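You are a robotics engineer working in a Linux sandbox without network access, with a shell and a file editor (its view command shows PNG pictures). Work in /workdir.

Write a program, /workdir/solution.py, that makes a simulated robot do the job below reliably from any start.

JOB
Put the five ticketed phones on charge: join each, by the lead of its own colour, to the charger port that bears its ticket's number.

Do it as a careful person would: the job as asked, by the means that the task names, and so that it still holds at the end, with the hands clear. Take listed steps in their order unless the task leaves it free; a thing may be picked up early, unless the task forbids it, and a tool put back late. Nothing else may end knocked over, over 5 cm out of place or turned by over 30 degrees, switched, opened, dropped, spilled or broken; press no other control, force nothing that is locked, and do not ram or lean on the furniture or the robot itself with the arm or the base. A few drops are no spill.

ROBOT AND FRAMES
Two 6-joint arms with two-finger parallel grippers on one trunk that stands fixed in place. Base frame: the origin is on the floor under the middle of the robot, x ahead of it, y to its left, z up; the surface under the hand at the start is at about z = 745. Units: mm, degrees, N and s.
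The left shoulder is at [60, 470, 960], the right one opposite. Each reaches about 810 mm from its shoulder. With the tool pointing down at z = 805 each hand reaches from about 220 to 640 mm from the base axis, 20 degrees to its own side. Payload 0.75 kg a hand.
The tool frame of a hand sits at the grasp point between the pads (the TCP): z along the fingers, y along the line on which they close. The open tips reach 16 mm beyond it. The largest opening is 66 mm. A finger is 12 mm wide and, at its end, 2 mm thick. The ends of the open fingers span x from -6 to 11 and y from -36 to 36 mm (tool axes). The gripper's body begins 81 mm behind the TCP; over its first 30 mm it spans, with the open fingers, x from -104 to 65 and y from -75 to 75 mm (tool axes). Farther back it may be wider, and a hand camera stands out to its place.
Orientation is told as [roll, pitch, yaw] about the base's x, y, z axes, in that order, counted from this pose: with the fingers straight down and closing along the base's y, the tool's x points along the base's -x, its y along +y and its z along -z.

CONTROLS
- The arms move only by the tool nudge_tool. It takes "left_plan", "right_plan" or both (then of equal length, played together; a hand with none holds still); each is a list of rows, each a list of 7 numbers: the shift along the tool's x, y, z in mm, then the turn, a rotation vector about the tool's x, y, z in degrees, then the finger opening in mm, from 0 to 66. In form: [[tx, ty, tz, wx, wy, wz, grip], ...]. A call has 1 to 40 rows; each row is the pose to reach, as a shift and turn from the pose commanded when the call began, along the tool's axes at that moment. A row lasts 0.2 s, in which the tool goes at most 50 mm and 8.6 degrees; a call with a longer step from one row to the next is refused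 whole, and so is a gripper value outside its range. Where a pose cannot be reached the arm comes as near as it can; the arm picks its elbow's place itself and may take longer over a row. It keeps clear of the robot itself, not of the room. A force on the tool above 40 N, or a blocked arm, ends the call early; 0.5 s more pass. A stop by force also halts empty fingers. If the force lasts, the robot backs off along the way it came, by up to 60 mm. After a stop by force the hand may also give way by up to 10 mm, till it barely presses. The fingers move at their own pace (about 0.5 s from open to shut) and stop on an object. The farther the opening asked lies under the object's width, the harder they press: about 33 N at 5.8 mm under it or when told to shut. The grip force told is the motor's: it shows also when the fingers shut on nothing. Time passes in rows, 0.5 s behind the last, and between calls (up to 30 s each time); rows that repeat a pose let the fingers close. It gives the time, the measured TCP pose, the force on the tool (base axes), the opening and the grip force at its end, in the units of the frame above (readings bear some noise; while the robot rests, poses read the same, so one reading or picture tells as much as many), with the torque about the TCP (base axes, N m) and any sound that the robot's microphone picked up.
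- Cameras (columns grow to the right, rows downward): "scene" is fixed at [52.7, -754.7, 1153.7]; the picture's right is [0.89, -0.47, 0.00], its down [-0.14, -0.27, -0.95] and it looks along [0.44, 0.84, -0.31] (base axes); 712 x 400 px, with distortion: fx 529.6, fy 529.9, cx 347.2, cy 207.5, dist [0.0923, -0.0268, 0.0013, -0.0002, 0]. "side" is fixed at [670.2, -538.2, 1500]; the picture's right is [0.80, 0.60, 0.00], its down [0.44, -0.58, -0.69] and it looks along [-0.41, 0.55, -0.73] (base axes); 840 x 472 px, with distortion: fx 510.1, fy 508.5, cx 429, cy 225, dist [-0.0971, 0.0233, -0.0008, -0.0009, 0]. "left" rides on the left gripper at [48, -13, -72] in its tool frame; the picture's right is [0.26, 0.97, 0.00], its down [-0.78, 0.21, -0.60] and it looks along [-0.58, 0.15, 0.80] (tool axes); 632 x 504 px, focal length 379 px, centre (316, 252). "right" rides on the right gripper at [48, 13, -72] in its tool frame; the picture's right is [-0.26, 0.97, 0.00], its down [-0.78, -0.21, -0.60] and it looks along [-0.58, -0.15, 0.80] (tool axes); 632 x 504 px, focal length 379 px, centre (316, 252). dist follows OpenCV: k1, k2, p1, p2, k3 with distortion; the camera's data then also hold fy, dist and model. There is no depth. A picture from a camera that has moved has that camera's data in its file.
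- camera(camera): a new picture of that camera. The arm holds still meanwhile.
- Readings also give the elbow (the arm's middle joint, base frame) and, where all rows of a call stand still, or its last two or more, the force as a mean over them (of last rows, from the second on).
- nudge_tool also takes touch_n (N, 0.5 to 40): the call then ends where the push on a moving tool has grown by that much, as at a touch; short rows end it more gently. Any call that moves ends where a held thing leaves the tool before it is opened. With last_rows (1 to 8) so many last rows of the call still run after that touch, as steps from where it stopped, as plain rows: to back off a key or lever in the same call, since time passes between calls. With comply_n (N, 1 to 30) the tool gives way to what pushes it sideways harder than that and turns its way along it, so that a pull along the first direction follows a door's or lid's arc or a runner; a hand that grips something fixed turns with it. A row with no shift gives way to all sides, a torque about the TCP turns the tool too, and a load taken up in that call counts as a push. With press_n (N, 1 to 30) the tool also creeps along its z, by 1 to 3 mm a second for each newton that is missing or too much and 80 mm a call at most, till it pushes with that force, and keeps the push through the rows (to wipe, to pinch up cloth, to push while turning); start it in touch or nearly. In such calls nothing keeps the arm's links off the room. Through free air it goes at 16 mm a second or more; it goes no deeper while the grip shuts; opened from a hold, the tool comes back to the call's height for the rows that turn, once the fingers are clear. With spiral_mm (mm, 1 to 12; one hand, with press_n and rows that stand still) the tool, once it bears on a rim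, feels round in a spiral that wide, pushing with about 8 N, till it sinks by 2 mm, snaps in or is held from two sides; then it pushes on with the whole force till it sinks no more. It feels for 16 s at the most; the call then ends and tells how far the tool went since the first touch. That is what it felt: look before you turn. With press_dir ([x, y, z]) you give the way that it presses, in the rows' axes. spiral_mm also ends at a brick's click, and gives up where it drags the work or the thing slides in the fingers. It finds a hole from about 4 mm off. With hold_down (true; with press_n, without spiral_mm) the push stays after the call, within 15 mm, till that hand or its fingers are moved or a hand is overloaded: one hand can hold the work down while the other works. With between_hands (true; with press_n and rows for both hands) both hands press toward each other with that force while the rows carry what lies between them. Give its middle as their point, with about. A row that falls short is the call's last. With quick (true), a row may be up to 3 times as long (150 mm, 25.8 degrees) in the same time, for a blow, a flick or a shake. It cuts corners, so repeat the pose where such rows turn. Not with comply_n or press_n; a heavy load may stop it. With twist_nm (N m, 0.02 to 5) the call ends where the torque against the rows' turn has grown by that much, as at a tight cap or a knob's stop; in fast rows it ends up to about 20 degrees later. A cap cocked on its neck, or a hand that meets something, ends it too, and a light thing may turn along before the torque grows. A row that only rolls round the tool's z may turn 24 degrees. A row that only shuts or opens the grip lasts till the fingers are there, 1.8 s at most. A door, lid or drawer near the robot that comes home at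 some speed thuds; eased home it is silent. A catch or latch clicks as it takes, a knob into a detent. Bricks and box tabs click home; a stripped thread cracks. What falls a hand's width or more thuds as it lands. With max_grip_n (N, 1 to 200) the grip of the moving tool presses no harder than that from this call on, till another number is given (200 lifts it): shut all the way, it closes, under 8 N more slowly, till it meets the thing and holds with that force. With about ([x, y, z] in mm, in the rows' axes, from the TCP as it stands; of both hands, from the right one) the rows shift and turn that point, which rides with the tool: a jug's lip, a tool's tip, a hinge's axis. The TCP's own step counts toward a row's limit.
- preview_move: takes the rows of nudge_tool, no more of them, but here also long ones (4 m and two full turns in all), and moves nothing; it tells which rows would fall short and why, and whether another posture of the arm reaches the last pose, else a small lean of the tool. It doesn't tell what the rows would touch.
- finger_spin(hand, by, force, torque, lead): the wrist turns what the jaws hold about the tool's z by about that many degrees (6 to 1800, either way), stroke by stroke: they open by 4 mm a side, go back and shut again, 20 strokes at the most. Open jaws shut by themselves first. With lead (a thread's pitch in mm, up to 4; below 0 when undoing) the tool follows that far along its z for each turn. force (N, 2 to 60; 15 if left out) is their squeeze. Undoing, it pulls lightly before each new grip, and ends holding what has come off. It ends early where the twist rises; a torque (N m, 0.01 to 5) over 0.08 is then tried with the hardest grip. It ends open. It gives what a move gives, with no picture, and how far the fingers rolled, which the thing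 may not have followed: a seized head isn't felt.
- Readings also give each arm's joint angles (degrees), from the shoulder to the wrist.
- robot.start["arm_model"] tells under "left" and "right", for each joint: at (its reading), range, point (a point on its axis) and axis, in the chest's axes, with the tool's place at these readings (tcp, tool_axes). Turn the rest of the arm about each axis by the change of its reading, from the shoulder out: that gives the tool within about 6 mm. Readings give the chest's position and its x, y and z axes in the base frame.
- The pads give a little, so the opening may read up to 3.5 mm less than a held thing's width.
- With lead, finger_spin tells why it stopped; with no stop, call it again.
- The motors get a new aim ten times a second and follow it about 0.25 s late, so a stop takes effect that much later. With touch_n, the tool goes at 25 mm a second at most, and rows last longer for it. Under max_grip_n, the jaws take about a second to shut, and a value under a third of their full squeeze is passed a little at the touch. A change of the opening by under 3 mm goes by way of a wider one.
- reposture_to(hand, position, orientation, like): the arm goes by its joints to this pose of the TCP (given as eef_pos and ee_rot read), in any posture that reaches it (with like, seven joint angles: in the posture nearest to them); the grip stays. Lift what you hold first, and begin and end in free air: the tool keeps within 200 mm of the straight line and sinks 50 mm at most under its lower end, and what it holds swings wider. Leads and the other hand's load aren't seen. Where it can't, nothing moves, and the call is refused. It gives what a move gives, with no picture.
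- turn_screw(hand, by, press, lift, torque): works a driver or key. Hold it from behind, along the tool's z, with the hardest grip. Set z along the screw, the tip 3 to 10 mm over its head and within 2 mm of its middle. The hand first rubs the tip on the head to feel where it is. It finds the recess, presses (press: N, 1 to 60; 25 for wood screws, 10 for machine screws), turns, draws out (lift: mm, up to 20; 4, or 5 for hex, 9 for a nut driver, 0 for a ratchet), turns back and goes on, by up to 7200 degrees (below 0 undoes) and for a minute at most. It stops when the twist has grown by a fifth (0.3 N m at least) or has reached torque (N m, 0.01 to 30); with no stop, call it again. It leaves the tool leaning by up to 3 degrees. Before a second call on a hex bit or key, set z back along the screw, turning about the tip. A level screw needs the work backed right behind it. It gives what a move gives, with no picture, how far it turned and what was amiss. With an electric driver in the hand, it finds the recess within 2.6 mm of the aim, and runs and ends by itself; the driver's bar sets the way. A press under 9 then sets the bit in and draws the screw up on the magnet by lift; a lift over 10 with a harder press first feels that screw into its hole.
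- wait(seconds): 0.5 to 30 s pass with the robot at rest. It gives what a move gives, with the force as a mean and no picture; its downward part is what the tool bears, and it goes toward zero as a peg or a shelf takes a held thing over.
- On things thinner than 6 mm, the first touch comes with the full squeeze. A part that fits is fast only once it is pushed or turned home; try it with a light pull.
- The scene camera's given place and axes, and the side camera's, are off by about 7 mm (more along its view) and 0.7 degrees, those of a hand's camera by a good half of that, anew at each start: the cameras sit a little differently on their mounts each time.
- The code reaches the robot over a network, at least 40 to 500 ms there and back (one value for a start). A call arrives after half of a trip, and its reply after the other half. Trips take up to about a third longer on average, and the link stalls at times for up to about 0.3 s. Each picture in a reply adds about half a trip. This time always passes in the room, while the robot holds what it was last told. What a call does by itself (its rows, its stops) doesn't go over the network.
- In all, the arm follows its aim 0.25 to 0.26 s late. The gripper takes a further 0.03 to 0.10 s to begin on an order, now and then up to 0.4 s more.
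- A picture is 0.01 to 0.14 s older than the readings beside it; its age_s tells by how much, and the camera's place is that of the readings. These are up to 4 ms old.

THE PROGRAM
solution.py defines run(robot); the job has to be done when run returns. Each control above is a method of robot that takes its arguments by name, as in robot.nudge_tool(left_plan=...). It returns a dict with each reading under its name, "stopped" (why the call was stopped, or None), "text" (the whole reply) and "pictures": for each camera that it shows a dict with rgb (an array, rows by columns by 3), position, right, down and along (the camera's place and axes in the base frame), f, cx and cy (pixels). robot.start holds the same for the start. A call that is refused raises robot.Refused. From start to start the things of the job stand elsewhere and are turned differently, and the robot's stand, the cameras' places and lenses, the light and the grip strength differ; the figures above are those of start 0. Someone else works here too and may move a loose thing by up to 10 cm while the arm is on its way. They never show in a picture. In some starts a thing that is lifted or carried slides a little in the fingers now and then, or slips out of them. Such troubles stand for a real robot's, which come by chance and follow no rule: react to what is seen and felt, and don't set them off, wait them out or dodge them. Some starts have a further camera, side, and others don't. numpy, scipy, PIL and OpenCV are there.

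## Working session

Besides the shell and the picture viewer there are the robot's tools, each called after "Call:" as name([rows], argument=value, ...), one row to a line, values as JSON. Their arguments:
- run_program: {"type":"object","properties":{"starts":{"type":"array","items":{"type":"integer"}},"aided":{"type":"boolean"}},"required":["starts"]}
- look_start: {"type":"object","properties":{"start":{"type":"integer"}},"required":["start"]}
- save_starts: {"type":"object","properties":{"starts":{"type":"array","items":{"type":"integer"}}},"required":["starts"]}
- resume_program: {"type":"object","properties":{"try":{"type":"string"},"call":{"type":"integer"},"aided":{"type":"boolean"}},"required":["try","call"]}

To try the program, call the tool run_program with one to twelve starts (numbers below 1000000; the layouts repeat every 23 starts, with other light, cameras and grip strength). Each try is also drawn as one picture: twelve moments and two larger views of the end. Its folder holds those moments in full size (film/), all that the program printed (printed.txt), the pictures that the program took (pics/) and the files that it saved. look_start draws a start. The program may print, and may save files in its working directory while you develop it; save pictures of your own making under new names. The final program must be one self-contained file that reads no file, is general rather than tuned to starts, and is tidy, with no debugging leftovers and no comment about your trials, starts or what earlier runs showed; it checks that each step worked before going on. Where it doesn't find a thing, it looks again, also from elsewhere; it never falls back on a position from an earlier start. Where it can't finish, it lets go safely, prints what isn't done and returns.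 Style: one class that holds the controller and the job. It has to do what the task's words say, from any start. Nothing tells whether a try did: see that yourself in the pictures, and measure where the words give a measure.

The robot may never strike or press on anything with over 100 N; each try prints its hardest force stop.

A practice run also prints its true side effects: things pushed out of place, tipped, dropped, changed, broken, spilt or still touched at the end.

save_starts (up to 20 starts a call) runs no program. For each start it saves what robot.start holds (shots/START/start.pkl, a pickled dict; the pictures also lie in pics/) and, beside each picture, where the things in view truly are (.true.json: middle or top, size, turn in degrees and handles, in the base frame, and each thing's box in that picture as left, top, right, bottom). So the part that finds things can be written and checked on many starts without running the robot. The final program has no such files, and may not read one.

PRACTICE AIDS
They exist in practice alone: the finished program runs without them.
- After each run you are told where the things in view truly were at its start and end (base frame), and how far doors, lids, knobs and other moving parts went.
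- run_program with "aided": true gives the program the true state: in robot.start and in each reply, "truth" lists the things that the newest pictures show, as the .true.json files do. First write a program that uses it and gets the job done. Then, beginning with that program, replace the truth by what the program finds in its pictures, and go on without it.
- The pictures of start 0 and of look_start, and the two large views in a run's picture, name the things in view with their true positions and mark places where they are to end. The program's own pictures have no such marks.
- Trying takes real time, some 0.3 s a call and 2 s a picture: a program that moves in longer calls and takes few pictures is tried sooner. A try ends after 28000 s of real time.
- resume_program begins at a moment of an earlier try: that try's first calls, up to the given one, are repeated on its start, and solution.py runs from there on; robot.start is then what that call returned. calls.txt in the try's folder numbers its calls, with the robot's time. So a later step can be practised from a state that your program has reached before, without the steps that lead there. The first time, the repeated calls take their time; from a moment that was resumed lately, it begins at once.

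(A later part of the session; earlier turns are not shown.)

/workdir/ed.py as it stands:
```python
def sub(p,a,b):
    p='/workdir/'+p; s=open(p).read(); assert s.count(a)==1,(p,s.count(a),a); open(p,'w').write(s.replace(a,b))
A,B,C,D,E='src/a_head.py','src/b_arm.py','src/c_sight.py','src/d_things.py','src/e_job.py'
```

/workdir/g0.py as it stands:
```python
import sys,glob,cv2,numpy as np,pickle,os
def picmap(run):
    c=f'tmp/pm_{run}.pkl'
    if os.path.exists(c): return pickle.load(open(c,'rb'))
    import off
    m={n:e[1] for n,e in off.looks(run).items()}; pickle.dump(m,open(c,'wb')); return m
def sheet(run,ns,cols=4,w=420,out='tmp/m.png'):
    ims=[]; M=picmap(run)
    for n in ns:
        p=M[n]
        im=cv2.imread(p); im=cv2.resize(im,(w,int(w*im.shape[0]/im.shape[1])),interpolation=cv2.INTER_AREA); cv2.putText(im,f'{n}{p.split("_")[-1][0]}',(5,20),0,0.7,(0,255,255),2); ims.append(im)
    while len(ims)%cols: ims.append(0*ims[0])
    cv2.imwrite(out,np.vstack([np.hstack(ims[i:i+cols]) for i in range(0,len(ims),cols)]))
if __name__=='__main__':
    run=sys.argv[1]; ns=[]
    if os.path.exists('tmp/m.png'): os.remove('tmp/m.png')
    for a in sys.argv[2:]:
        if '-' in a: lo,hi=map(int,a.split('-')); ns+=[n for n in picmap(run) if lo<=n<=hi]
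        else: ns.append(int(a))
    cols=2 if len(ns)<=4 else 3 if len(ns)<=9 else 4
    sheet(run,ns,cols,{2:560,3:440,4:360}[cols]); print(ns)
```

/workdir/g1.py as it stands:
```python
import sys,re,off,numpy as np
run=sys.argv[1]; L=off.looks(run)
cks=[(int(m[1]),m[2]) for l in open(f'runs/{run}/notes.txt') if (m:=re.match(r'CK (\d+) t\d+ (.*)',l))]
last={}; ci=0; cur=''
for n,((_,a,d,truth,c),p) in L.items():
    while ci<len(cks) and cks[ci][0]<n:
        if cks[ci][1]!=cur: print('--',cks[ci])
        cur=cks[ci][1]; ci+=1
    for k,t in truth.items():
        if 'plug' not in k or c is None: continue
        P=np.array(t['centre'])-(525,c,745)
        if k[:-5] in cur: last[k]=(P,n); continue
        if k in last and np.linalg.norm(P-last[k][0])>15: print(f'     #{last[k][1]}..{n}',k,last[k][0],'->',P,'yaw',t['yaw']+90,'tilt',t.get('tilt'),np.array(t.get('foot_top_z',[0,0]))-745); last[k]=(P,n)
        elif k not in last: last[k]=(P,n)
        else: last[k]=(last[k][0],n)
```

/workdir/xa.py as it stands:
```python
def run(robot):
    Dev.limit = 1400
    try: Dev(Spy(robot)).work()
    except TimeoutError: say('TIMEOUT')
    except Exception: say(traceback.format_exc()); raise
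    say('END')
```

```bash
cd /workdir && wc -l src/*.py dev.py xa.py off.py ed.py g0.py g1.py mk.sh && cat src/a_head.py
```

```text
  338 src/a_head.py
  223 src/b_arm.py
  153 src/c_sight.py
  150 src/d_things.py
  410 src/e_job.py
   92 dev.py
    6 xa.py
   48 off.py
    3 ed.py
   21 g0.py
   15 g1.py
    2 mk.sh
 1461 total
"""Joins each ticketed phone, by the lead of its colour, to the charger port of its number.

Lengths are in mm. Places are told in the rack's frame: its origin lies on the table under the
middle of the charger's front, x points into the ports, y to the left and z up. A plug's frame
lies where its nose leaves its body, with x along the nose. Poses are 4 x 4 matrices.
"""
import functools
import itertools
from types import SimpleNamespace

import cv2
import numpy as np
from scipy.optimize import linear_sum_assignment
from scipy.spatial.transform import Rotation

DEG = np.pi / 180

# The rack: five phone bays beside a charger with five ports.
BAYS = (-310, -220, -130, 130, 220)
PORTS = (-62, -31, 0, 31, 62)
HOLE_HEIGHT = 40.0
CHARGER = ((1, -80, 0), (108, 80, 67))

# The plugs: the body's length, width and height, the nose's, and the radius of the body's edges.
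PLUGS = {
    "large": SimpleNamespace(body=(25.9, 16.7, 8.75), nose=(9.0, 12.0, 4.5), rounding=1.5),
    "small": SimpleNamespace(body=(23.8, 12.2, 7.7), nose=(6.3, 8.3, 2.5), rounding=1.25),
}
SLEEVE, CABLE = 3.3, 2.25  # radii
GRAZING = 0.12  # a face seen at a flatter angle mirrors the room and loses its colour

# The arms: the joints that move, how far each hangs off its command, and how much of it friction swallows.
JOINTS = [0, 1, 3, 4, 5, 6]
SAG = np.array([0.0, -1.35, -0.45, -0.2, 0.0, 0.1]) * DEG
FRICTION = np.array([0.32, 0.83, 0.5, 0, 0, 0]) * DEG
STIFFNESS = np.array([130, 265, 200, 70, 90, 10]) * 1000.0  # N mm per radian
SMALLEST_STEP = 0.02 * DEG
FINGERTIP = np.array([[9.3, 0, 16.4], [-0.4, 0, 16.4]])
FINGER_HULL = np.r_[FINGERTIP, FINGERTIP + (0, 2, 0), [[22.7, 30.5, -50], [-28.2, 7.6, -60]]]
GRIPPER_BODY = np.array(list(itertools.product((-104, 65), (-75, 75), (-81, -111))))
WRIST, REACH = np.array([0, 0, -200, 1.0]), 588.0  # the wrist in the tool's frame, and how far it gets from the shoulder
PAD_GIVE = 0.7

# What is estimated for each arm, and how far each part may lie off at first.
OFFSETS, MOUNT, RACK, SLACK = slice(0, 6), slice(6, 12), slice(12, 16), slice(16, 22)
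SLACK_SPREAD = np.array([0.25 * DEG] * 3 + [0.8] * 3)
FIRST_SPREAD = np.r_[[2.5 * DEG] * 6, [0.3 * DEG] * 3, [3.5] * 3, 25, 90, 5, 1.5 * DEG, SLACK_SPREAD]

# Picture channels in which edges are sought, and the classes of a picture's pixels.
LOW, HIGH, WARMTH, CHROMA, TINT = range(5)
DARK, GREY, WOOD, PAINT, OTHER = range(5)

# The map of the table has one cell per mm; a cell holds the number of a lead or one of these.
MAP_CORNER, MAP_SHAPE = np.array([-430, -600]), (428, 1120)
FREE, UNSEEN = 5, 6

TRAVEL_HEIGHT, NEAR_LOOK, WIDE_LOOK = 105.0, 125.0, 230.0
SLACK_SPAN = 330.0  # the two ends of a lead may lie this far apart without one dragging the other
TOPPLING = 40 * DEG  # a plug on its narrow side falls flat when it is let go at this roll
ROUNDS, TURNS_PER_ROUND = 3, 7

# How a plug may have shifted in the fingers: roll, pitch (degrees), along and up.
HELD_GUESSES = ((0, 0, 0, 0), (0, 0, -5, 0), (0, 0, 5, 0), (0, 0, 0, -4), (0, -15, 0, 0), (0, 15, 0, 0), (20, 0, 0, 0),
                (-20, 0, 0, 0), (0, 0, 0, 4), (0, -35, 0, 0), (0, 35, 0, 0), (0, -15, -6, -4), (0, 15, -6, -4))

# Where a nose is tried in turn, to the left of its hole's middle and above it.
FEELING = ((0, 0), (0, 0), (0, -0.8), (0, 0.8), (0.8, 0), (-0.8, 0))
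ENTERED = 2.8  # a nose that has got this deep is in its hole
PUSH_FEELING, PUSH_HOME = 9.0, 24.0  # newtons


def frame(turn=(0, 0, 0), shift=(0, 0, 0)):
    """The pose of a rotation vector (radians) and a shift."""
    pose = np.eye(4)
    pose[:3, :3] = cv2.Rodrigues(np.array(turn, float))[0]
    pose[:3, 3] = shift
    return pose


def twist(pose):
    """A pose's rotation vector and shift, in one row."""
    return np.r_[Rotation.from_matrix(pose[:3, :3]).as_rotvec(), pose[:3, 3]]


def nudged(pose, change):
    return pose @ frame(change[:3], change[3:])


def shifted(pose, shift):
    return frame(shift=shift) @ pose


def raised(pose):
    return shifted(pose, (0, 0, max(0, TRAVEL_HEIGHT - pose[2, 3])))


def inverse(pose):
    return np.linalg.inv(pose)


def carry(pose, points):
    return np.asarray(points, float) @ pose[:3, :3].T + pose[:3, 3]


def hand_pose(place, roll=0.0, pitch=0.0, yaw=0.0):
    """A tool pose, with the angles (degrees) counted from the fingers pointing straight down."""
    pose = frame(shift=place)
    pose[:3, :3] = Rotation.from_euler("xyz", [roll, pitch, yaw], degrees=True).as_matrix() * [-1, 1, -1]
    return pose


def heading(pose):
    return np.arctan2(pose[1, 0], pose[0, 0])


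def level(pose):
    return frame((0, 0, heading(pose)), pose[:3, 3])


def unit(vectors):
    return vectors / (np.linalg.norm(vectors, axis=-1, keepdims=True) + 1e-9)


def project(view, camera, points):
    local = (points - camera[:3, 3]) @ camera[:3, :3]
    return local[..., :2] / np.maximum(local[..., 2:], 1.0) * view.focal + view.centre


def sample(image, pixels, outside=0):
    """The image's values at a two-dimensional array of pixels."""
    way = cv2.INTER_NEAREST if image.dtype == np.uint8 else cv2.INTER_LINEAR
    return cv2.remap(image, np.clip(pixels, -9, 9999).astype(np.float32), None, way, borderValue=outside)


def corners(ends, width, height):
    """The corners of a box that lies along the x axis."""
    return np.array(list(itertools.product(ends, (-width / 2, width / 2), (-height / 2, height / 2))))


def fill(image, view, camera, points, value):
    """Paints the pixels that the hull of some points takes up."""
    if ((points - camera[:3, 3]) @ camera[:3, 2]).min() > 15:
        cv2.fillConvexPoly(image, cv2.convexHull(np.int32(np.round(project(view, camera, points)))), value)
    return image


def blocked(eye, points, low, high):
    """Which points a box hides from the eye."""
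    rays = points - eye
    rays[np.abs(rays) < 1e-6] = 1e-6
    near, far = (np.array(low) - eye) / rays, (np.array(high) - eye) / rays
    enter, leave = np.minimum(near, far).max(1), np.maximum(near, far).min(1)
    return (enter < leave) & (enter < 0.999) & (leave > 0)


def slope(function, at, steps):
    """A function's value and its derivatives."""
    value = function(at)
    return value, np.array([(function(at + step) - value) / step.sum() for step in np.diag(steps)]).T


def edges_of(segments):
    """Points along straight edges.

    A segment is: its two ends, the side on which the channel's value is higher, the normal of the
    face that must be in sight, the channel, the number of points and the radius of its rounding.
    """
    rows = []
    for start, end, higher, face, channel, count, radius in segments:
        start, span = np.array(start, float), np.subtract(end, start)
        rows += [(start + span * (k + 0.5) / count, unit(span), higher, face, channel, radius) for k in range(count)]
    names = ("point", "tangent", "higher", "face", "channel", "radius")
    return SimpleNamespace(**{name: np.array(column) for name, column in zip(names, zip(*rows))})


def rack_edges(eye, taken):
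    """The rack's sharp edges as seen from the eye, without the holes in which a plug sits."""
    front, up, segments = (-1, 0, 0), (0, 0, 1), []

    def rectangle(middle, first, second, face, sign, channel, counts):
        middle, first, second = np.array([middle, first, second], float)
        for (along, across), count in zip(((first, second), (second, first)), counts):
            for side in (middle - across, middle + across):
                higher = sign * unit(side - middle)
                segments.append((side - 0.7 * along, side + 0.7 * along, higher, face, channel, count, 0))

    def closely(y):
        return (8, 6) if np.linalg.norm(eye - (0, y, HOLE_HEIGHT)) < 160 else (4, 2)

    for y in set(PORTS) - taken:
        rectangle((0, y, HOLE_HEIGHT), (0, 6.74, 0), (0, 0, 2.94), front, 1, LOW, closely(y))
    for y in set(BAYS) - taken:
        rectangle((0, y, HOLE_HEIGHT), (0, 4.64, 0), (0, 0, 1.64), front, 1, HIGH, closely(y))
    for y in BAYS:
        rectangle((41.4, y, 47), (0, 21.22, 0), (23.33, 0, 0), up, -1, LOW, (5, 5))
    for y, side in itertools.product(BAYS, (-1, 1)):
        segments.append(((4.16, y + side * 10, 36.97), (4.16, y + side * 30, 36.97), (1, 0, 1), front, CHROMA, 4, 2.9))
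        if y + side * 90 in BAYS:
            gap = y + side * 42.32
            segments.append(((4.54, gap, 17), (4.54, gap, 31), (0, -side, 0), front, HIGH, 3, 0))
    for side in (-1, 1):
        if eye[1] * side < 78:
            y = side * 79.93
            segments.append(((3.2, y, 19), (3.2, y, 45), (0, -side, 0), front, LOW, 5, 3.1))
            segments.append(((10, y, 66.85), (100, y, 66.85), (0, -side, 0), up, LOW, 6, 3.1))
    segments.append(((3.06, -76, 15.7), (3.06, 76, 15.7), (1, 0, 1), front, LOW, 16, 3.1))
    segments.append(((106.9, -76, 66.85), (106.9, 76, 66.85), (-1, 0, -1), up, LOW, 8, 3.1))
    segments.append(((0.67, -350, 0.48), (0.67, 260, 0.48), (1, 0, 1), front, WARMTH, 60, 0))
    edges = edges_of(segments)
    edges.shown = (np.sum(unit(eye - edges.point) * edges.face, 1) > 0.15) & ~blocked(eye, edges.point, *CHARGER)
    return edges


def rack_patches():
    """Points on the rack's faces, and the class of colour that each shows."""
    patches = []
    for y in BAYS:
        patches += [(x, y + side, 47, PAINT) for x in (8, 75, 95) for side in (-25, 0, 25)]
        patches += [(x, y + side, 47, PAINT) for x in (22, 40, 58) for side in (-29, 29)]
        patches += [(x, y + side, 47, GREY) for x in (22, 40, 58) for side in (-17, 17)]
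        for z, kind in ((40, PAINT), (27, WOOD), (15, WOOD)):
            patches += [(0, y + side, z, kind) for side in (-25, -12, 12, 25)]
    for y in np.linspace(-77, 77, 11):
        patches += [(1, y, 18, GREY), (1, y, 29, GREY), (100, y, 68, GREY), (45, y, 68, GREY)]
    for y in PORTS:
        patches += [(0, y + side, 40, DARK if abs(side) < 5 else GREY) for side in (-11, -4, 0, 4, 11)]
    for y in np.linspace(-340, 250, 40):
        patches += [(-1, y, 5, WOOD), (-7, y, 0, GREY)]
    patches = np.array(patches)
    return patches[:, :3], patches[:, 3].astype(int)


def finger_edges(width):
    """The outline of the open fingers, in the tool's frame."""
    segments = []
    for side in (-1, 1):
        for start, end, higher, count in (((7.8, 0.03, 16.49), (1.2, -0.1, 16.2), (0, -1, 0.3), 8),
                                          ((-2.72, 0.54, 10), (-17.28, 4.59, -30), (-1, -1, 0), 16),
                                          ((10.15, 3.89, 12), (15.05, 14.35, -12.3), (1, 0.3, 0.8), 16)):
            start, end = np.add([start, end], (0, width / 2, 0)) * (1, side, 1)
            segments.append((start, end, np.multiply(higher, (1, side, 1)), (0, 0, 0), HIGH, count, 0))
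    edges = edges_of(segments)
    edges.shown = np.ones(len(edges.point), bool)
    return edges


def plug_edges(eye, size, in_hand=None):
    """The outline of a plug's coloured body as seen from the eye, in the plug's frame."""
    length, nose = size.body[0], np.array(size.nose)
    middle, half = np.array([-length / 2, 0, 0]), np.array(size.body) / 2 - size.rounding
    segments = []
    for along, first, second in ((0, 1, 2), (1, 2, 0), (2, 0, 1)):
        span = np.eye(3)[along] * half[along]
        for signs in itertools.product((-1, 1), repeat=2):
            out = np.zeros(3)
            out[[first, second]] = signs
            corner = middle + out * half
            facing = unit(eye - corner) * out - GRAZING
            if facing[first] * facing[second] < 0:
                segments.append((corner - span, corner + span, -out, out, TINT, int(half[along] * 1.2), size.rounding))
    edges = edges_of(segments)
    rim = edges.point + unit(edges.face) * size.rounding
    edges.shown = ~blocked(eye, rim, nose * (0, -0.55, -0.55), nose * (1, 0.55, 0.55))
    beyond = rim + unit(rim - eye) * 30
    edges.shown &= ~blocked(eye, beyond, (-length - 30, -SLEEVE, -SLEEVE), (-length, SLEEVE, SLEEVE))
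    if in_hand is not None:
        for side in (-1, 1):
            inner, outer = side * (size.body[1] / 2 + 0.1), side * 30
            edges.shown &= ~blocked(carry(in_hand, eye), carry(in_hand, rim), (-6, inner, -60), (12, outer, 17))
    return edges


def on_edge(size):
    """The size of a plug that lies on its narrow side."""
    body, nose = (tuple(np.array(box)[[0, 2, 1]]) for box in (size.body, size.nose))
    return SimpleNamespace(body=body, nose=nose, rounding=size.rounding)


def plug_stencil(size):
    """Points just inside and outside a lying plug, their outward directions, and weights for its colour there."""
    half_length, half_width = size.body[0] / 2, size.body[1] / 2
    along, across = np.linspace(2 - half_length, half_length - 2, 7), np.linspace(1.5 - half_width, half_width - 1.5, 4)
    groups = (([(x, side * (half_width - 1.3), 0, side) for x in along for side in (-1, 1)], 0.2),
              ([(side * (half_length - 1.8), y, side, 0) for y in across for side in (-1, 1)], 0.12),
              ([(x, 0, 0, 0) for x in along], 0.1),
              ([(x, side * (half_width + 1.8), 0, side) for x in along for side in (-1, 1)], -0.2),
              ([(half_length + x, y, 1, 0) for x in (1.8, 4, 7) for y in (-3, -1, 1, 3)], -0.18),
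              ([(-half_length - x, side * 5.5, -1, 0) for x in (2, 5) for side in (-1, 1)], -0.08),
              ([(-half_length - x, 0, -1, 0) for x in (2, 4, 7, 10)], 0.12))
    rows = np.array([(*row, weight / len(group)) for group, weight in groups for row in group])
    return rows[:, :2], rows[:, 2:4], rows[:, 4]


def cells(points):
    """Points on the table as pixels of its map."""
    return (np.asarray(points)[..., :2] - MAP_CORNER)[..., ::-1]


def middle_of(plug_pose):
    return carry(plug_pose, (-12, 0, 0))


def apart(plug_pose, other):
    return np.hypot(*(middle_of(plug_pose) - middle_of(other))[:2])


def lies_flat(size):
    return size.body[1] > size.body[2]


def nose_tip(plug):
    """The tip of a held plug's nose, in the tool's frame."""
    return carry(plug.in_hand, (plug.size.nose[0], 0, 0))


def seat_of(plug, gap=None):
    """A plug's pose in its hole, or with the tip of its nose that far before it."""
    return frame(shift=(0 if gap is None else -gap - plug.size.nose[0], plug.hole, HOLE_HEIGHT))


def grip_on(height, lean, behind, reverse=False):
    """The tool's pose in the frame of a lying thing of that height, with the pads that far behind its origin."""
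    pose = hand_pose((0, 0, 0), pitch=lean, yaw=180 * reverse)
    pose[2, 3] = min(2.0, height - 4) - height / 2 - carry(pose, FINGERTIP)[:, 2].min()
    pad = carry(pose, (4, 0, 0))
    pose[0, 3] = -behind - pad[0] - pose[0, 2] * (1.5 - pad[2]) / pose[2, 2]
    return pose


def finger_points(opening):
    """Points along the edges of both fingers, in the tool's frame."""
    edges = np.linspace(FINGER_HULL[:4], FINGER_HULL[[4, 5, 4, 5]], 8).reshape(-1, 3) + (0, opening / 2, 0)
    return np.r_[edges, edges * (1, -1, 1)]


def clears_rack(pose, opening):
    points = carry(pose, np.r_[finger_points(opening), GRIPPER_BODY])
    return not np.any((points[:, 0] > -2) & (points[:, 2] < CHARGER[1][2] + 5))
```

```bash
cd /workdir && cat src/b_arm.py src/c_sight.py
```

```text
class ChargingJob:
    """The controller of both arms, their sight, and the job."""

    def __init__(self, robot):
        self.robot = robot
        self.arms = [self.new_arm("left", 1), self.new_arm("right", -1)]
        self.random = np.random.default_rng(0)
        self.leads, self.plugs, self.snapped = [], [], False
        self.table = np.full(MAP_SHAPE, UNSEEN, np.uint8)

    # ------------------------------------------------------------------ the arms

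    def new_arm(self, name, side):
        start = self.robot.start
        model, chest = start["arm_model"][name], frame(shift=start["chest position"])
        chest[:3, :3] = Rotation.from_matrix(np.transpose(start["chest axes"])).as_matrix()
        home = frame(shift=model["tcp"])
        home[:3, :3] = Rotation.from_matrix(np.transpose(model["tool_axes"])).as_matrix()
        state = np.zeros(len(FIRST_SPREAD))
        state[RACK] = 525, 80, 745, 0
        arm = SimpleNamespace(
            name=name, side=side, home=chest @ home, rest=np.array(model["at"])[JOINTS] * DEG,
            axes=unit(np.array(model["axis"])[JOINTS]) @ chest[:3, :3].T,
            pivots=carry(chest, np.array(model["point"])[JOINTS]), limits=np.array(model["range"])[JOINTS].T * DEG,
            state=state, covariance=np.diag(FIRST_SPREAD ** 2), white=None, held=None, grip=66.0,
            parked=False, located=False)
        arm.mount = inverse(arm.home) @ self.camera_reading(start["pictures"][name])
        arm.joints = arm.last_seen = arm.rest
        self.take_readings(arm, start)
        arm.command = arm.joints + self.softness(arm, arm.joints)[0]
        return arm

    @staticmethod
    def camera_reading(picture):
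        pose = frame(shift=picture["position"])
        pose[:3, :3] = Rotation.from_matrix(np.transpose([picture[k] for k in ("right", "down", "along")])).as_matrix()
        return pose

    @staticmethod
    def forward(arm, joints):
        """The tool's pose in the base frame, and how it turns and shifts with each joint."""
        pose, axes, pivots = np.eye(4), [], []
        for axis, pivot, angle in zip(arm.axes, arm.pivots, joints - arm.rest):
            axes.append(pose[:3, :3] @ axis)
            pivots.append(carry(pose, pivot))
            turn = frame(axis * angle)
            turn[:3, 3] = pivot - turn[:3, :3] @ pivot
            pose = pose @ turn
        pose = pose @ arm.home
        return pose, np.c_[axes, np.cross(axes, pose[:3, 3] - pivots)].T

    def backward(self, arm, goal, joints):
        """The joint angles near the given ones that put the tool at a pose in the base frame, and the miss."""
        weights = np.array([200, 200, 200, 1, 1, 1])
        for _ in range(40):
            pose, jacobian = self.forward(arm, joints)
            miss = np.r_[twist(goal @ inverse(pose))[:3], goal[:3, 3] - pose[:3, 3]] * weights
            if np.abs(miss).max() < 0.01:
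                break
            jacobian = jacobian * weights[:, None]
            step = np.linalg.solve(jacobian.T @ jacobian + 20 * np.eye(6), jacobian.T @ miss)
            joints = joints + step / max(1, np.abs(step).max() / 0.3)
        return joints, np.linalg.norm(miss)

    def take_readings(self, arm, reply):
        reading = hand_pose(reply[arm.name + "_eef_pos"], *reply[arm.name + "_ee_rot"])
        arm.joints = self.backward(arm, reading, np.array(reply[arm.name + "_joint angles"])[JOINTS] * DEG)[0]
        arm.width = reply[arm.name + "_gripper_width"]
        arm.force, arm.torque = np.array(reply[arm.name + "_wrist_force"]), np.array(reply[arm.name + "_torque"])

    @staticmethod
    def rack(state):
        """The rack's pose in the base frame."""
        return frame((0, 0, state[RACK][3]), state[RACK][:3])

    def tool(self, arm, state=None):
        """Where the tool truly is."""
        state = arm.state if state is None else state
        return nudged(inverse(self.rack(state)) @ self.forward(arm, arm.joints + state[OFFSETS])[0], state[SLACK])

    def mount(self, arm, state=None):
        """Where the camera truly sits on the tool."""
        return nudged(arm.mount, (arm.state if state is None else state)[MOUNT])

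    def camera(self, arm, state=None):
        return self.tool(arm, state) @ self.mount(arm, state)

    def joints_for(self, arm, pose, near):
        """The joint readings at which the tool truly has a pose, or None if it is out of reach."""
        offsets = arm.state[OFFSETS]
        goal = self.rack(arm.state) @ pose @ inverse(nudged(np.eye(4), arm.state[SLACK]))
        joints, miss = self.backward(arm, goal, near + offsets)
        joints = joints - offsets
        inside = np.all((joints > arm.limits[0] + 1.5 * DEG) & (joints < arm.limits[1] - 1.5 * DEG))
        return joints if miss < 0.5 and inside else None

    def route(self, arm, goals, stride, start=None):
        """Joint readings along straight lines through the goals, or None if they leave the arm's reach."""
        here, joints = start or (self.tool(arm), arm.joints)
        path = []
        for goal in goals:
            change = twist(inverse(here) @ goal)
            count = int(max(np.linalg.norm(change[3:]) / stride, np.linalg.norm(change[:3]) / (6 * DEG))) + 1
            for part in np.arange(1, count + 1) / count:
                joints = self.joints_for(arm, nudged(here, change * part), joints)
                if joints is None:
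                    return None
                path.append(joints)
            here = goal
        return path

    def softness(self, arm, joints):
        """The sag and the friction of each joint; the shoulder's grow with the arm's reach."""
        wrist, load = self.forward(arm, joints)[0] @ WRIST, np.ones(6)
        load[1] = np.hypot(*(wrist[:2] - arm.pivots[1][:2])) / 500
        return SAG * load, FRICTION * load

    def move(self, arm, *goals, stride=30.0, grip=None):
        """Takes the tool along straight lines through the goals, and eases it to a halt."""
        path = self.route(arm, goals, stride)
        if path is None:
            raise RuntimeError(f"the {arm.name} hand cannot reach that far")
        if grip is not None:
            arm.grip = float(grip)
        path.insert(0, arm.joints)
        while np.abs(path[-1] - path[-2])[:3].max() > 0.5 * DEG:
            path.insert(-1, 0.45 * path[-2] + 0.55 * path[-1])
        for piece in np.array_split(path[1:], len(path) // 30 + 1):
            self.follow(arm, piece)

    def follow(self, arm, path):
        """Runs through joint readings; each joint is sent beyond its aim by what its friction swallows."""
        before = reached = arm.joints
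        play = arm.command - before - self.softness(arm, before)[0]
        commands, way, run = [arm.command], np.zeros(6), np.zeros(6)
        for aim in path:
            step = np.where(np.abs(aim - reached) > SMALLEST_STEP, aim - reached, 0)
            run = np.where(step * way < 0, 0, run) + np.abs(step)
            reached, way = reached + step, np.where(step != 0, np.sign(step), way)
            sag, friction = self.softness(arm, aim)
            beyond = np.maximum(friction - 0.08 * DEG, way * play) * (FRICTION > 0)
            commands.append(np.where(way != 0, reached + sag + way * beyond, arm.command))
        self.send(arm, commands[1:])
        sag, friction = self.softness(arm, arm.joints)
        went = arm.joints - before
        play = np.clip(commands[-1] - arm.joints - sag, -friction - 0.4 * DEG, friction + 0.4 * DEG)
        sliding = (run > 0.5 * DEG) | (went * way > 0.1 * DEG)
        arm.command = arm.joints + sag + np.where(sliding & (FRICTION > 0), way * friction, play)

    def send(self, arm, commands):
        """Sends the motors through a list of aims, as rows of shifts and turns."""
        poses = [self.forward(arm, command)[0] for command in (arm.command, *commands)]
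        rows = []
        for last, pose in zip(poses, poses[1:]):
            change = twist(inverse(last) @ pose)
            count = int(max(np.linalg.norm(change[3:]) / 49, np.linalg.norm(change[:3]) / (8.4 * DEG))) + 1
            for part in np.arange(1, count + 1) / count:
                row = twist(inverse(poses[0]) @ nudged(last, change * part))
                rows.append([*row[3:].tolist(), *(row[:3] / DEG).tolist(), arm.grip])
        arm.command = commands[-1]
        self.nudge(arm, (rows + rows[-1:])[-40:])

    def leverage(self, arm, point):
        """Where a point that rides with the tool is, and how it shifts with each joint."""
        at, shift = slope(lambda state: carry(self.tool(arm, state), point), arm.state, FIRST_SPREAD * 1e-3)
        return at, shift[:, OFFSETS]

    def trim(self, arm, point, place):
        """A small step of the three large joints that takes a point, which rides with the tool, to a place."""
        at, shift = self.leverage(arm, point)
        step = np.linalg.solve(shift[:, :3], place - at)
        self.follow(arm, [arm.joints + np.r_[step / max(1, np.abs(step).max() / (3 * DEG)), 0, 0, 0]])

    def nudge(self, arm, rows):
        reply = self.robot.nudge_tool(**{arm.name + "_plan": rows})
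        for each in self.arms:
            self.take_readings(each, reply)
        self.snapped = self.snapped or "snap" in reply["text"]
        if reply["stopped"]:
            arm.command = arm.joints + self.softness(arm, arm.joints)[0]
            raise RuntimeError(f"the {arm.name} hand was stopped: {reply['stopped']}")

    def set_grip(self, arm, width):
        arm.grip = float(width)
        self.nudge(arm, [[0, 0, 0, 0, 0, 0, arm.grip]] * 2)

    # ------------------------------------------------------------------ getting about

    def from_base(self, arm, place, **angles):
        return hand_pose(np.subtract(place, arm.state[RACK][:3]), **angles)

    def ready_pose(self, arm):
        return self.from_base(arm, (360, 220 * arm.side, 900))

    def spare_reach(self, arm, poses):
        """About how much farther the arm could stretch than it has to for some poses."""
        wrists = (self.rack(arm.state) @ poses @ WRIST)[..., :3]
        return REACH - np.linalg.norm(wrists - arm.pivots[1], axis=-1)

    def ease(self, arm, pose):
        """How far (degrees) the wrist stays from lying straight on its way down to a pose; 0 if out of reach."""
        if self.spare_reach(arm, pose) < -15:
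            return 0
        ready = self.ready_pose(arm)
        path = self.route(arm, (raised(pose), pose), 60, (ready, self.joints_for(arm, ready, arm.rest)))
        return 0 if path is None else max(np.min(path, 0)[4] / DEG, 0)

    def travel(self, arm, goal, grip=None):
        """Goes up, across and down to a pose, with the other hand out of the way."""
        self.park(self.arms[arm is self.arms[0]])
        arm.parked = False
        ways = [raised(self.tool(arm)), raised(goal), goal]
        path = self.route(arm, ways, 60)
        if path is None or np.min(path, 0)[4] < 5 * DEG:
            ways.insert(1, self.ready_pose(arm))
        self.move(arm, *ways, stride=20 if arm.held else 35, grip=grip)

    def park(self, arm):
        if not arm.parked:
            self.move(arm, raised(self.tool(arm)), self.from_base(arm, (320, 370 * arm.side, 960)), stride=40)
            arm.parked = True

    # ------------------------------------------------------------------ sight

    def new_view(self, arm, picture):
        """A picture with the table's grey made white, split into channels and classes of colour."""
        rgb = cv2.GaussianBlur(np.asarray(picture["rgb"], np.float32), (0, 0), 0.7)
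        if arm.white is None:
            high, low = rgb.max(2), rgb.min(2)
            arm.white = np.median(rgb[(high > 70) & (high < 240) & (low > 0.78 * high)], 0)
        rgb /= arm.white
        hue, saturation, high = cv2.split(cv2.cvtColor(rgb, cv2.COLOR_RGB2HSV))
        chroma = saturation * high
        classes = np.full(hue.shape, OTHER, np.uint8)
        classes[(saturation < 0.15) & (high > 0.55)] = GREY
        classes[(np.abs(hue - 30) < 8) & (saturation > 0.25) & (saturation < 0.62) & (high > 0.25)] = WOOD
        brownish = (hue > 13) & (hue < 60) & ((hue < 38) | (saturation < 0.5))
        classes[(saturation > 0.3) & (high > 0.3) & ~brownish] = PAINT
        classes[(high < 0.5) & (chroma < 0.09)] = DARK
        view = SimpleNamespace(focal=picture["f"], centre=np.array([picture["cx"], picture["cy"]]), hue=hue,
                               channels=[high - chroma, high, (rgb[..., 0] - rgb[..., 2]) * 1.5, chroma, None],
                               classes=classes, size=np.array(hue.shape[::-1]))
        view.covered = self.finger_mask(arm, view)
        return view

    def finger_mask(self, arm, view):
        """The pixels that the hand itself, or the plug in it, takes up."""
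        hulls = [(FINGER_HULL + (0, arm.width / 2, 0)) * (1, side, 1) for side in (-1, 1)]
        hulls = [np.int32(project(view, self.mount(arm), hull)) for hull in hulls]
        mask = cv2.morphologyEx(np.uint8(view.classes == DARK), cv2.MORPH_OPEN, np.ones((25, 25)))
        mask[:max(hull[0, 1] for hull in hulls) + 15] = 0
        for hull in hulls:
            cv2.fillConvexPoly(mask, cv2.convexHull(hull), 1)
        mask = cv2.dilate(mask, np.ones((5, 5)))
        if arm.held:
            (length, width, height), nose = arm.held.size.body, arm.held.size.nose
            for box in (corners((-length - 40, 0), width, height), corners((0, nose[0]), *nose[1:])):
                fill(mask, view, self.mount(arm), carry(arm.held.in_hand, box), 1)
        return mask

    def look(self, arm):
        """Takes a picture, and corrects the arm's estimate by what it shows of the rack."""
        picture = self.robot.camera(camera=arm.name)["pictures"][arm.name]
        arm.joints = self.backward(arm, self.camera_reading(picture) @ inverse(arm.mount), arm.joints)[0]
        view = self.new_view(arm, picture)
        self.age_estimate(arm)
        view.rack_points = self.sight_rack(arm, view)
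        view.camera = self.camera(arm)
        return view

    def age_estimate(self, arm):
        """The slack of the joints is the less known, the farther they have moved."""
        kept = np.ones(len(arm.state))
        kept[SLACK] = 0.97 * np.exp(-np.linalg.norm(arm.joints - arm.last_seen) / (70 * DEG))
        arm.state, arm.last_seen = arm.state * kept, arm.joints
        arm.covariance = arm.covariance * np.outer(kept, kept) + np.diag((1 - kept ** 2) * FIRST_SPREAD ** 2)

    @staticmethod
    def match_edges(view, camera, edges, reach, hidden):
        """Seeks each edge point across its edge; gives the points, where they were found and the edges' normals."""
        outward = unit(np.cross(edges.tangent, edges.point - camera[:3, 3]))
        outward *= -np.sign(np.sum(outward * edges.higher, 1, keepdims=True))
        points = edges.point + outward * edges.radius[:, None]
        pixels = project(view, camera, points)
        normals = unit(project(view, camera, points + edges.tangent) - pixels)[:, ::-1] * (-1, 1)
        normals *= np.sign(np.sum((pixels - project(view, camera, points + outward)) * normals, 1, keepdims=True))
        shown = edges.shown & np.all((pixels > 4) & (pixels < view.size - 5), 1)
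        shown &= (points - camera[:3, 3]) @ camera[:3, 2] > 20
        offsets = np.arange(-reach - 1.5, reach + 1.6, 0.5)
        lines = pixels[:, None] + offsets[:, None] * normals[:, None]
        profiles = np.zeros(lines.shape[:2])
        for channel in set(edges.channel):
            profiles[edges.channel == channel] = sample(view.channels[channel], lines[edges.channel == channel])
        rise, offsets = profiles[:, 4:] - profiles[:, :-4], offsets[3:-3]
        best = np.argmax(rise[:, 1:-1] * (1 - 0.4 * (offsets / reach) ** 2), 1)
        left, peak, right = (rise[np.arange(len(rise)), best + k] for k in range(3))
        fraction = np.clip(0.5 * (left - right) / np.minimum(left - 2 * peak + right, -1e-6), -1, 1)
        hits = pixels + (offsets[best] + 0.5 * fraction)[:, None] * normals
        if hidden is not None:
            shown &= ~sample(hidden, hits[:, None] + np.array([[-2], [0], [2]]) * normals[:, None]).any(1)
        found = shown & (peak > 0.07) & (peak >= np.maximum(left, right))
        return points[found], hits[found], normals[found], shown.sum()

    def fit_edges(self, view, camera_at, edges_from, prior, covariance, guess, reaches, hidden=None):
        """Finds the parameters at which a model's edges lie on those of the picture."""
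        information, spread = np.linalg.inv(covariance), np.sqrt(np.diag(covariance))
        result = SimpleNamespace(value=prior, covariance=covariance, agreeing=0, share=0.0)
        for reach in reaches:
            camera = camera_at(guess)
            points, hits, normals, shown = self.match_edges(view, camera, edges_from(camera[:3, 3]), reach, hidden)
            if len(points) < 8:
                return result
            for _ in range(2):
                misses, jacobian = slope(lambda value: np.sum((project(view, camera_at(value), points) - hits) * normals, 1),
                                         guess, spread * 1e-3)
                scale = 0.5 * reach
                weighted = jacobian.T / (1 + (misses / scale) ** 2) ** 2 / scale ** 2
                system = weighted @ jacobian + information
                guess = guess - np.linalg.solve(system, weighted @ misses + information @ (guess - prior))
        agreeing = np.sum(np.abs(misses) < 1.2)
        return SimpleNamespace(value=guess, covariance=np.linalg.inv(system), agreeing=agreeing, share=agreeing / shown)

    def sight_fingers(self, arm):
        """Finds where the camera sits on the hand, from the outline of the open fingers."""
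        view = self.new_view(arm, self.robot.start["pictures"][arm.name])
        view.channels[HIGH] = np.minimum(view.channels[HIGH], 1.0)
        edges, smooth = finger_edges(arm.width), cv2.GaussianBlur(np.minimum(view.channels[HIGH], 0.6), (0, 0), 2)
        shifts = np.array(list(itertools.product(range(-14, 15), range(-14, 15), range(-12, 13, 3))), float)
        points = edges.point - (shifts @ arm.mount[:3, :3].T)[:, None]
        across = unit(np.cross(edges.tangent, edges.point - arm.mount[:3, 3]))
        across *= np.sign(np.sum(across * edges.higher, 1, keepdims=True))
        contrast = sum(side * sample(smooth, project(view, arm.mount, points + side * across), 0.4) for side in (-1, 1))
        guess = arm.state.copy()
        guess[MOUNT][3:] = shifts[contrast.sum(1).argmax()]
        fit = self.fit_edges(view, lambda state: self.mount(arm, state), lambda eye: edges,
                             arm.state, arm.covariance, guess, (8, 5, 3, 2, 1.5))
        if fit.share > 0.4:
            arm.state, arm.covariance = fit.value, fit.covariance

    def sight_rack(self, arm, view):
        """Corrects the estimate by the rack's edges; gives the number of edge points that agree with it."""
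        camera = self.camera(arm)
        _, jacobian = slope(lambda state: twist(inverse(camera) @ self.camera(arm, state)), arm.state, FIRST_SPREAD * 1e-3)
        doubt = jacobian @ arm.covariance @ jacobian.T
        distance = np.hypot(camera[0, 3], camera[2, 3] - HOLE_HEIGHT)
        blur = view.focal * np.sqrt(np.trace(doubt[:3, :3]) + np.trace(doubt[3:, 3:]) / distance ** 2)
        guess, needed, taken = arm.state, 12, {plug.hole for plug in self.plugs if plug.seated}
        if blur > 15:
            guess = guess + arm.covariance @ jacobian.T @ np.linalg.solve(doubt, self.seek_rack(view, camera, doubt))
            needed = 80
        reaches = [reach for reach in (10, 7, 4, 3, 2, 2) if reach < max(4 * blur, 5)]
        fit = self.fit_edges(view, lambda state: self.camera(arm, state), lambda eye: rack_edges(eye, taken),
                             arm.state, arm.covariance, guess, reaches, view.covered)
        if fit.agreeing < needed or fit.share < 0.45:
            return 0
        arm.state, arm.covariance = fit.value, fit.covariance
        return fit.agreeing

    def seek_rack(self, view, camera, doubt):
        """The change of the camera's pose at which the rack's colours best match the picture."""
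        points, kinds = rack_patches()
        local = carry(inverse(camera), points)
        scores = [cv2.GaussianBlur(np.float32((view.classes == kind) * 2.0 - 0.7) * (1 - view.covered), (0, 0), 2)
                  for kind in range(OTHER)]
        changes = self.random.multivariate_normal(np.zeros(6), doubt, 12000)
        for scatter in (0.3, 0.2, 0.12, 0.07, 0.04, 0.02, 0):
            seen = (local - changes[:, None, 3:]) @ Rotation.from_rotvec(changes[:, :3]).as_matrix()
            pixels = project(view, np.eye(4), seen)
            score = sum(sample(image, pixels[:, kinds == kind]).sum(1) for kind, image in enumerate(scores))
            score -= np.sum(changes @ np.linalg.inv(doubt) * changes, 1)
            best = changes[np.argsort(-score)[:60]]
            spread = np.cov(best.T) * 0.2 + np.diag([0.05] * 3 + [20] * 3) ** 2 * scatter ** 2
            changes = np.r_[best, best.repeat(40, 0) + self.random.multivariate_normal(np.zeros(6), spread, 2400)]
        return best[0]
```

```bash
cd /workdir && cat src/d_things.py
```

```text
    # ------------------------------------------------------------------ tickets and plugs

    @staticmethod
    def patch(view, middle, half, shape):
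        """The pixels of a level rectangle, or None if the picture does not show all of it."""
        x, y = np.meshgrid(*(np.linspace(h, -h, count) for h, count in zip(half, shape)), indexing="ij")
        pixels = project(view, view.camera, np.dstack([x, y, 0 * x]) + middle)
        hidden = sample(view.covered, pixels, 1).any()
        return None if hidden or blocked(view.camera[:3, 3], np.array([middle], float), *CHARGER)[0] else pixels

    def read_tickets(self, views):
        """Pairs each phone with the port whose label looks like its ticket's number; False if one is not seen well."""
        def clearest(middle, half, shape):
            seen = [(view, self.patch(view, middle, half, shape)) for view in views if view.rack_points]
            seen = [(view, pixels) for view, pixels in seen if pixels is not None]
            return max(seen, key=lambda pair: np.prod(np.ptp(pair[1], axis=(0, 1))), default=None)

        tickets = [clearest((35.5, y, 47), (16, 12), (33, 25)) for y in BAYS]
        labels = [clearest((17.7, y, 70), (16.6, 13.1), (39, 31)) for y in PORTS]
        cases = [clearest((9, y, 47), (4, 15), (5, 15)) for y in BAYS]
        if any(seen is None for seen in tickets + labels + cases):
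            return False
        tickets, labels = ([sample(view.channels[HIGH], pixels) for view, pixels in seen] for seen in (tickets, labels))
        likeness = np.array([[cv2.matchTemplate(label, ticket, cv2.TM_CCOEFF_NORMED).max() for label in labels]
                             for ticket in tickets])
        bays, ports = linear_sum_assignment(-likeness)
        if likeness[bays, ports].min() < 0.7:
            return False
        for number, (port, (view, pixels)) in enumerate(zip(ports, cases)):
            hues = sample(view.hue, np.round(pixels)) * DEG
            lead = SimpleNamespace(number=number, hue=np.arctan2(np.median(np.sin(hues)), np.median(np.cos(hues))))
            large, small = (SimpleNamespace(lead=lead, kind=kind, hole=hole, size=PLUGS[kind], seated=False, setbacks=0,
                                            pose=frame(shift=(-100, hole, 0)), seen=False, toppled=0, mistakes=[])
                            for kind, hole in (("large", PORTS[port]), ("small", BAYS[number])))
            large.partner, small.partner, lead.plugs = small, large, (large, small)
            self.leads.append(lead)
            self.plugs += [large, small]
        return True

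    @staticmethod
    def tint(view, lead, strictness=2):
        """How strongly each pixel shows a lead's colour; without strictness, blurred edges stay where they are."""
        away = view.hue * np.float32(DEG) - np.float32(lead.hue)
        likeness = np.cos(away) - strictness * np.abs(np.sin(away))
        return 3 * view.channels[CHROMA] * (np.maximum(likeness, 0) if strictness else likeness)

    def chart(self, view):
        """Sorts a picture's pixels by the leads' colours, and draws what it shows of the table into the map."""
        view.labels = np.full(view.hue.shape, FREE, np.uint8)
        for lead in self.leads:
            view.labels[self.tint(view, lead) > 0.67 * (view.channels[HIGH] + 0.2)] = lead.number
        view.labels[view.covered > 0] = UNSEEN
        labels = view.labels.copy()
        for plug in self.plugs:
            if plug.seated:
                fill(labels, view, view.camera, carry(seat_of(plug), corners((-28, 0), 20, 10)), UNSEEN)
        points = np.dstack([*(np.indices(MAP_SHAPE) + MAP_CORNER[:, None, None]), np.full(MAP_SHAPE, 4.0)])
        view.table = sample(labels, project(view, view.camera, points), UNSEEN)
        rays = points - view.camera[:3, 3]
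        distance = np.linalg.norm(rays, axis=2)
        view.table[(distance > 450) | (-rays[..., 2] < 0.42 * distance) | (rays @ view.camera[:3, 2] < 20)] = UNSEEN
        self.table = np.where(view.table == UNSEEN, self.table, view.table)
        view.fits = {}

    def plugs_in(self, view, lead):
        """Where a picture shows, or seems to show, loose plugs of a lead; the likeliest come first."""
        loose = [plug for plug in lead.plugs if not plug.seated]
        own = np.float32(view.table == lead.number)
        evidence = cv2.GaussianBlur(own - (view.table == FREE), (0, 0), 0.8)
        bulk = cv2.GaussianBlur(own, (0, 0), 4.5) - cv2.blur(own, (61, 61))
        view.channels[TINT] = self.tint(view, lead)
        view.hidden = cv2.dilate(np.uint8((view.labels != FREE) & (view.labels != lead.number)), np.ones((3, 3)))
        fits = [self.fit_lying_plug(view, evidence, middle_of(plug.pose)[:2], plug, plug.size, heading(plug.pose))
                for plug in loose if plug.seen]
        for _ in range(7):
            cell = np.unravel_index(bulk.argmax(), MAP_SHAPE)
            if bulk[cell] > 0.33:
                fits += [self.fit_lying_plug(view, evidence, cell + MAP_CORNER, plug, size)
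                         for plug in loose for size in (PLUGS[plug.kind], on_edge(PLUGS[plug.kind]))]
                cv2.circle(bulk, np.int32(cell[::-1]), 16, 0, -1)
        fits = sorted(filter(None, fits), key=lambda fit: -fit.merit)
        return [fit for rank, fit in enumerate(fits) if all(apart(fit.pose, other.pose) > 12 for other in fits[:rank])]

    def spot_plug(self, view, plug, least=0.62):
        """The best fit for a plug in a picture, or None."""
        if plug.lead.number not in view.fits:
            view.fits[plug.lead.number] = self.plugs_in(view, plug.lead)
        return next((fit for fit in view.fits[plug.lead.number] if fit.hole == plug.hole and fit.merit > least), None)

    def fit_lying_plug(self, view, evidence, near, plug, size, known_heading=None):
        """Fits a plug near a place: first a stencil to its colour on the table, then its outline to the picture."""
        points, outward, weights = plug_stencil(size)
        ray = np.r_[near, 4] - view.camera[:3, 3]
        smear = ray[:2] / ray[2] * (size.body[2] / 2 - 0.5)
        if known_heading is None:
            steps, turns = np.arange(-12, 12.1, 1.5), np.arange(0, 360, 7.5) * DEG
        else:
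            steps, turns = np.arange(-5, 5.1), known_heading + np.arange(-12, 12.1, 3) * DEG
        shifts = np.array(list(itertools.product(steps, repeat=2))) + near
        turnings = np.array([frame((0, 0, turn))[:2, :2].T for turn in turns])
        turned = points @ turnings + np.sign(outward @ turnings @ smear)[..., None] * smear
        scores = sample(evidence, cells(turned[:, None] + shifts[:, None]).reshape(-1, len(points), 2)) @ weights
        turn, shift = divmod(scores.argmax(), len(shifts))
        guess = frame((0, 0, turns[turn]), (*shifts[shift], size.body[2] / 2)) @ frame(shift=(size.body[0] / 2, 0, 0))
        rim = carry(guess, list(itertools.product((-30, -12, 4), (-9, 0, 9), (0,))))
        unseen = np.mean(sample(view.table, cells(rim)[None], UNSEEN) == UNSEEN)
        if scores.max() < (0.52 if known_heading is None else 0.35) or unseen > 0.3:
            return None
        reaches = np.maximum(np.array([3, 2, 1.2, 0.8, 0.6]) * view.focal / np.linalg.norm(ray), 2)
        fit = self.fit_edges(view, lambda change: inverse(nudged(guess, change)) @ view.camera,
                             lambda eye: plug_edges(eye, size), np.zeros(6),
                             np.diag([3 * DEG, 3 * DEG, 10 * DEG, 4, 4, 1.5]) ** 2, np.zeros(6), reaches, view.hidden)
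        pose = nudged(guess, fit.value) if fit.share > 0.45 else guess
        quality = 0.6 * scores.max() + 0.4 * fit.share
        stayed = plug.seen and apart(pose, plug.pose) < 6 and pose[:3, 0] @ plug.pose[:3, 0] > 0.95
        merit = quality + 0.2 * stayed - 0.04 * (not lies_flat(size)) - plug.seen * min(apart(pose, plug.pose), 150) / 2500
        merit -= 0.1 * sum(apart(pose, mistake) < 10 for mistake in plug.mistakes)
        return SimpleNamespace(hole=plug.hole, size=size, pose=pose, quality=quality, merit=merit)

    def sight_held_plug(self, arm, view):
        """Finds how the plug sits between the fingers; False if it is not seen there."""
        plug, middle, best = arm.held, frame(shift=(-12, 0, 0)), None
        spread = np.diag([5 * DEG, 12 * DEG, 2 * DEG, 5, 0.4, 4]) ** 2

        def placed(change):
            return nudged(plug.in_hand @ middle, change) @ inverse(middle)

        def fitted(guess, reaches):
            return self.fit_edges(view, lambda change: inverse(placed(change)) @ self.mount(arm),
                                  lambda eye: plug_edges(eye, plug.size, placed(guess)), np.zeros(6), spread, guess, reaches)

        view.channels[TINT] = self.tint(view, plug.lead)
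        for roll, pitch, along, up in HELD_GUESSES:
            fit = fitted(np.array([roll * DEG, pitch * DEG, 0, along, 0, up]), (12, 8, 5, 3))
            if best is None or fit.agreeing > best.agreeing:
                best = fit
            if best.share > 0.72:
                break
        if best.share < 0.5:
            return False
        view.channels[TINT] = self.tint(view, plug.lead, 0)
        plug.in_hand, plug.fit = placed(fitted(best.value, (2, 2, 2)).value), best
        return True

    @staticmethod
    def seen_in_hole(view, plug):
        """Whether a picture shows a plug's colour where its back stands out of its hole."""
        back = carry(seat_of(plug), [[(x, y, 4) for x in (-21, -18, -15, -12) for y in (-4, 0, 4)]])
        return np.mean(sample(view.labels, project(view, view.camera, back), UNSEEN) == plug.lead.number) > 0.7
```

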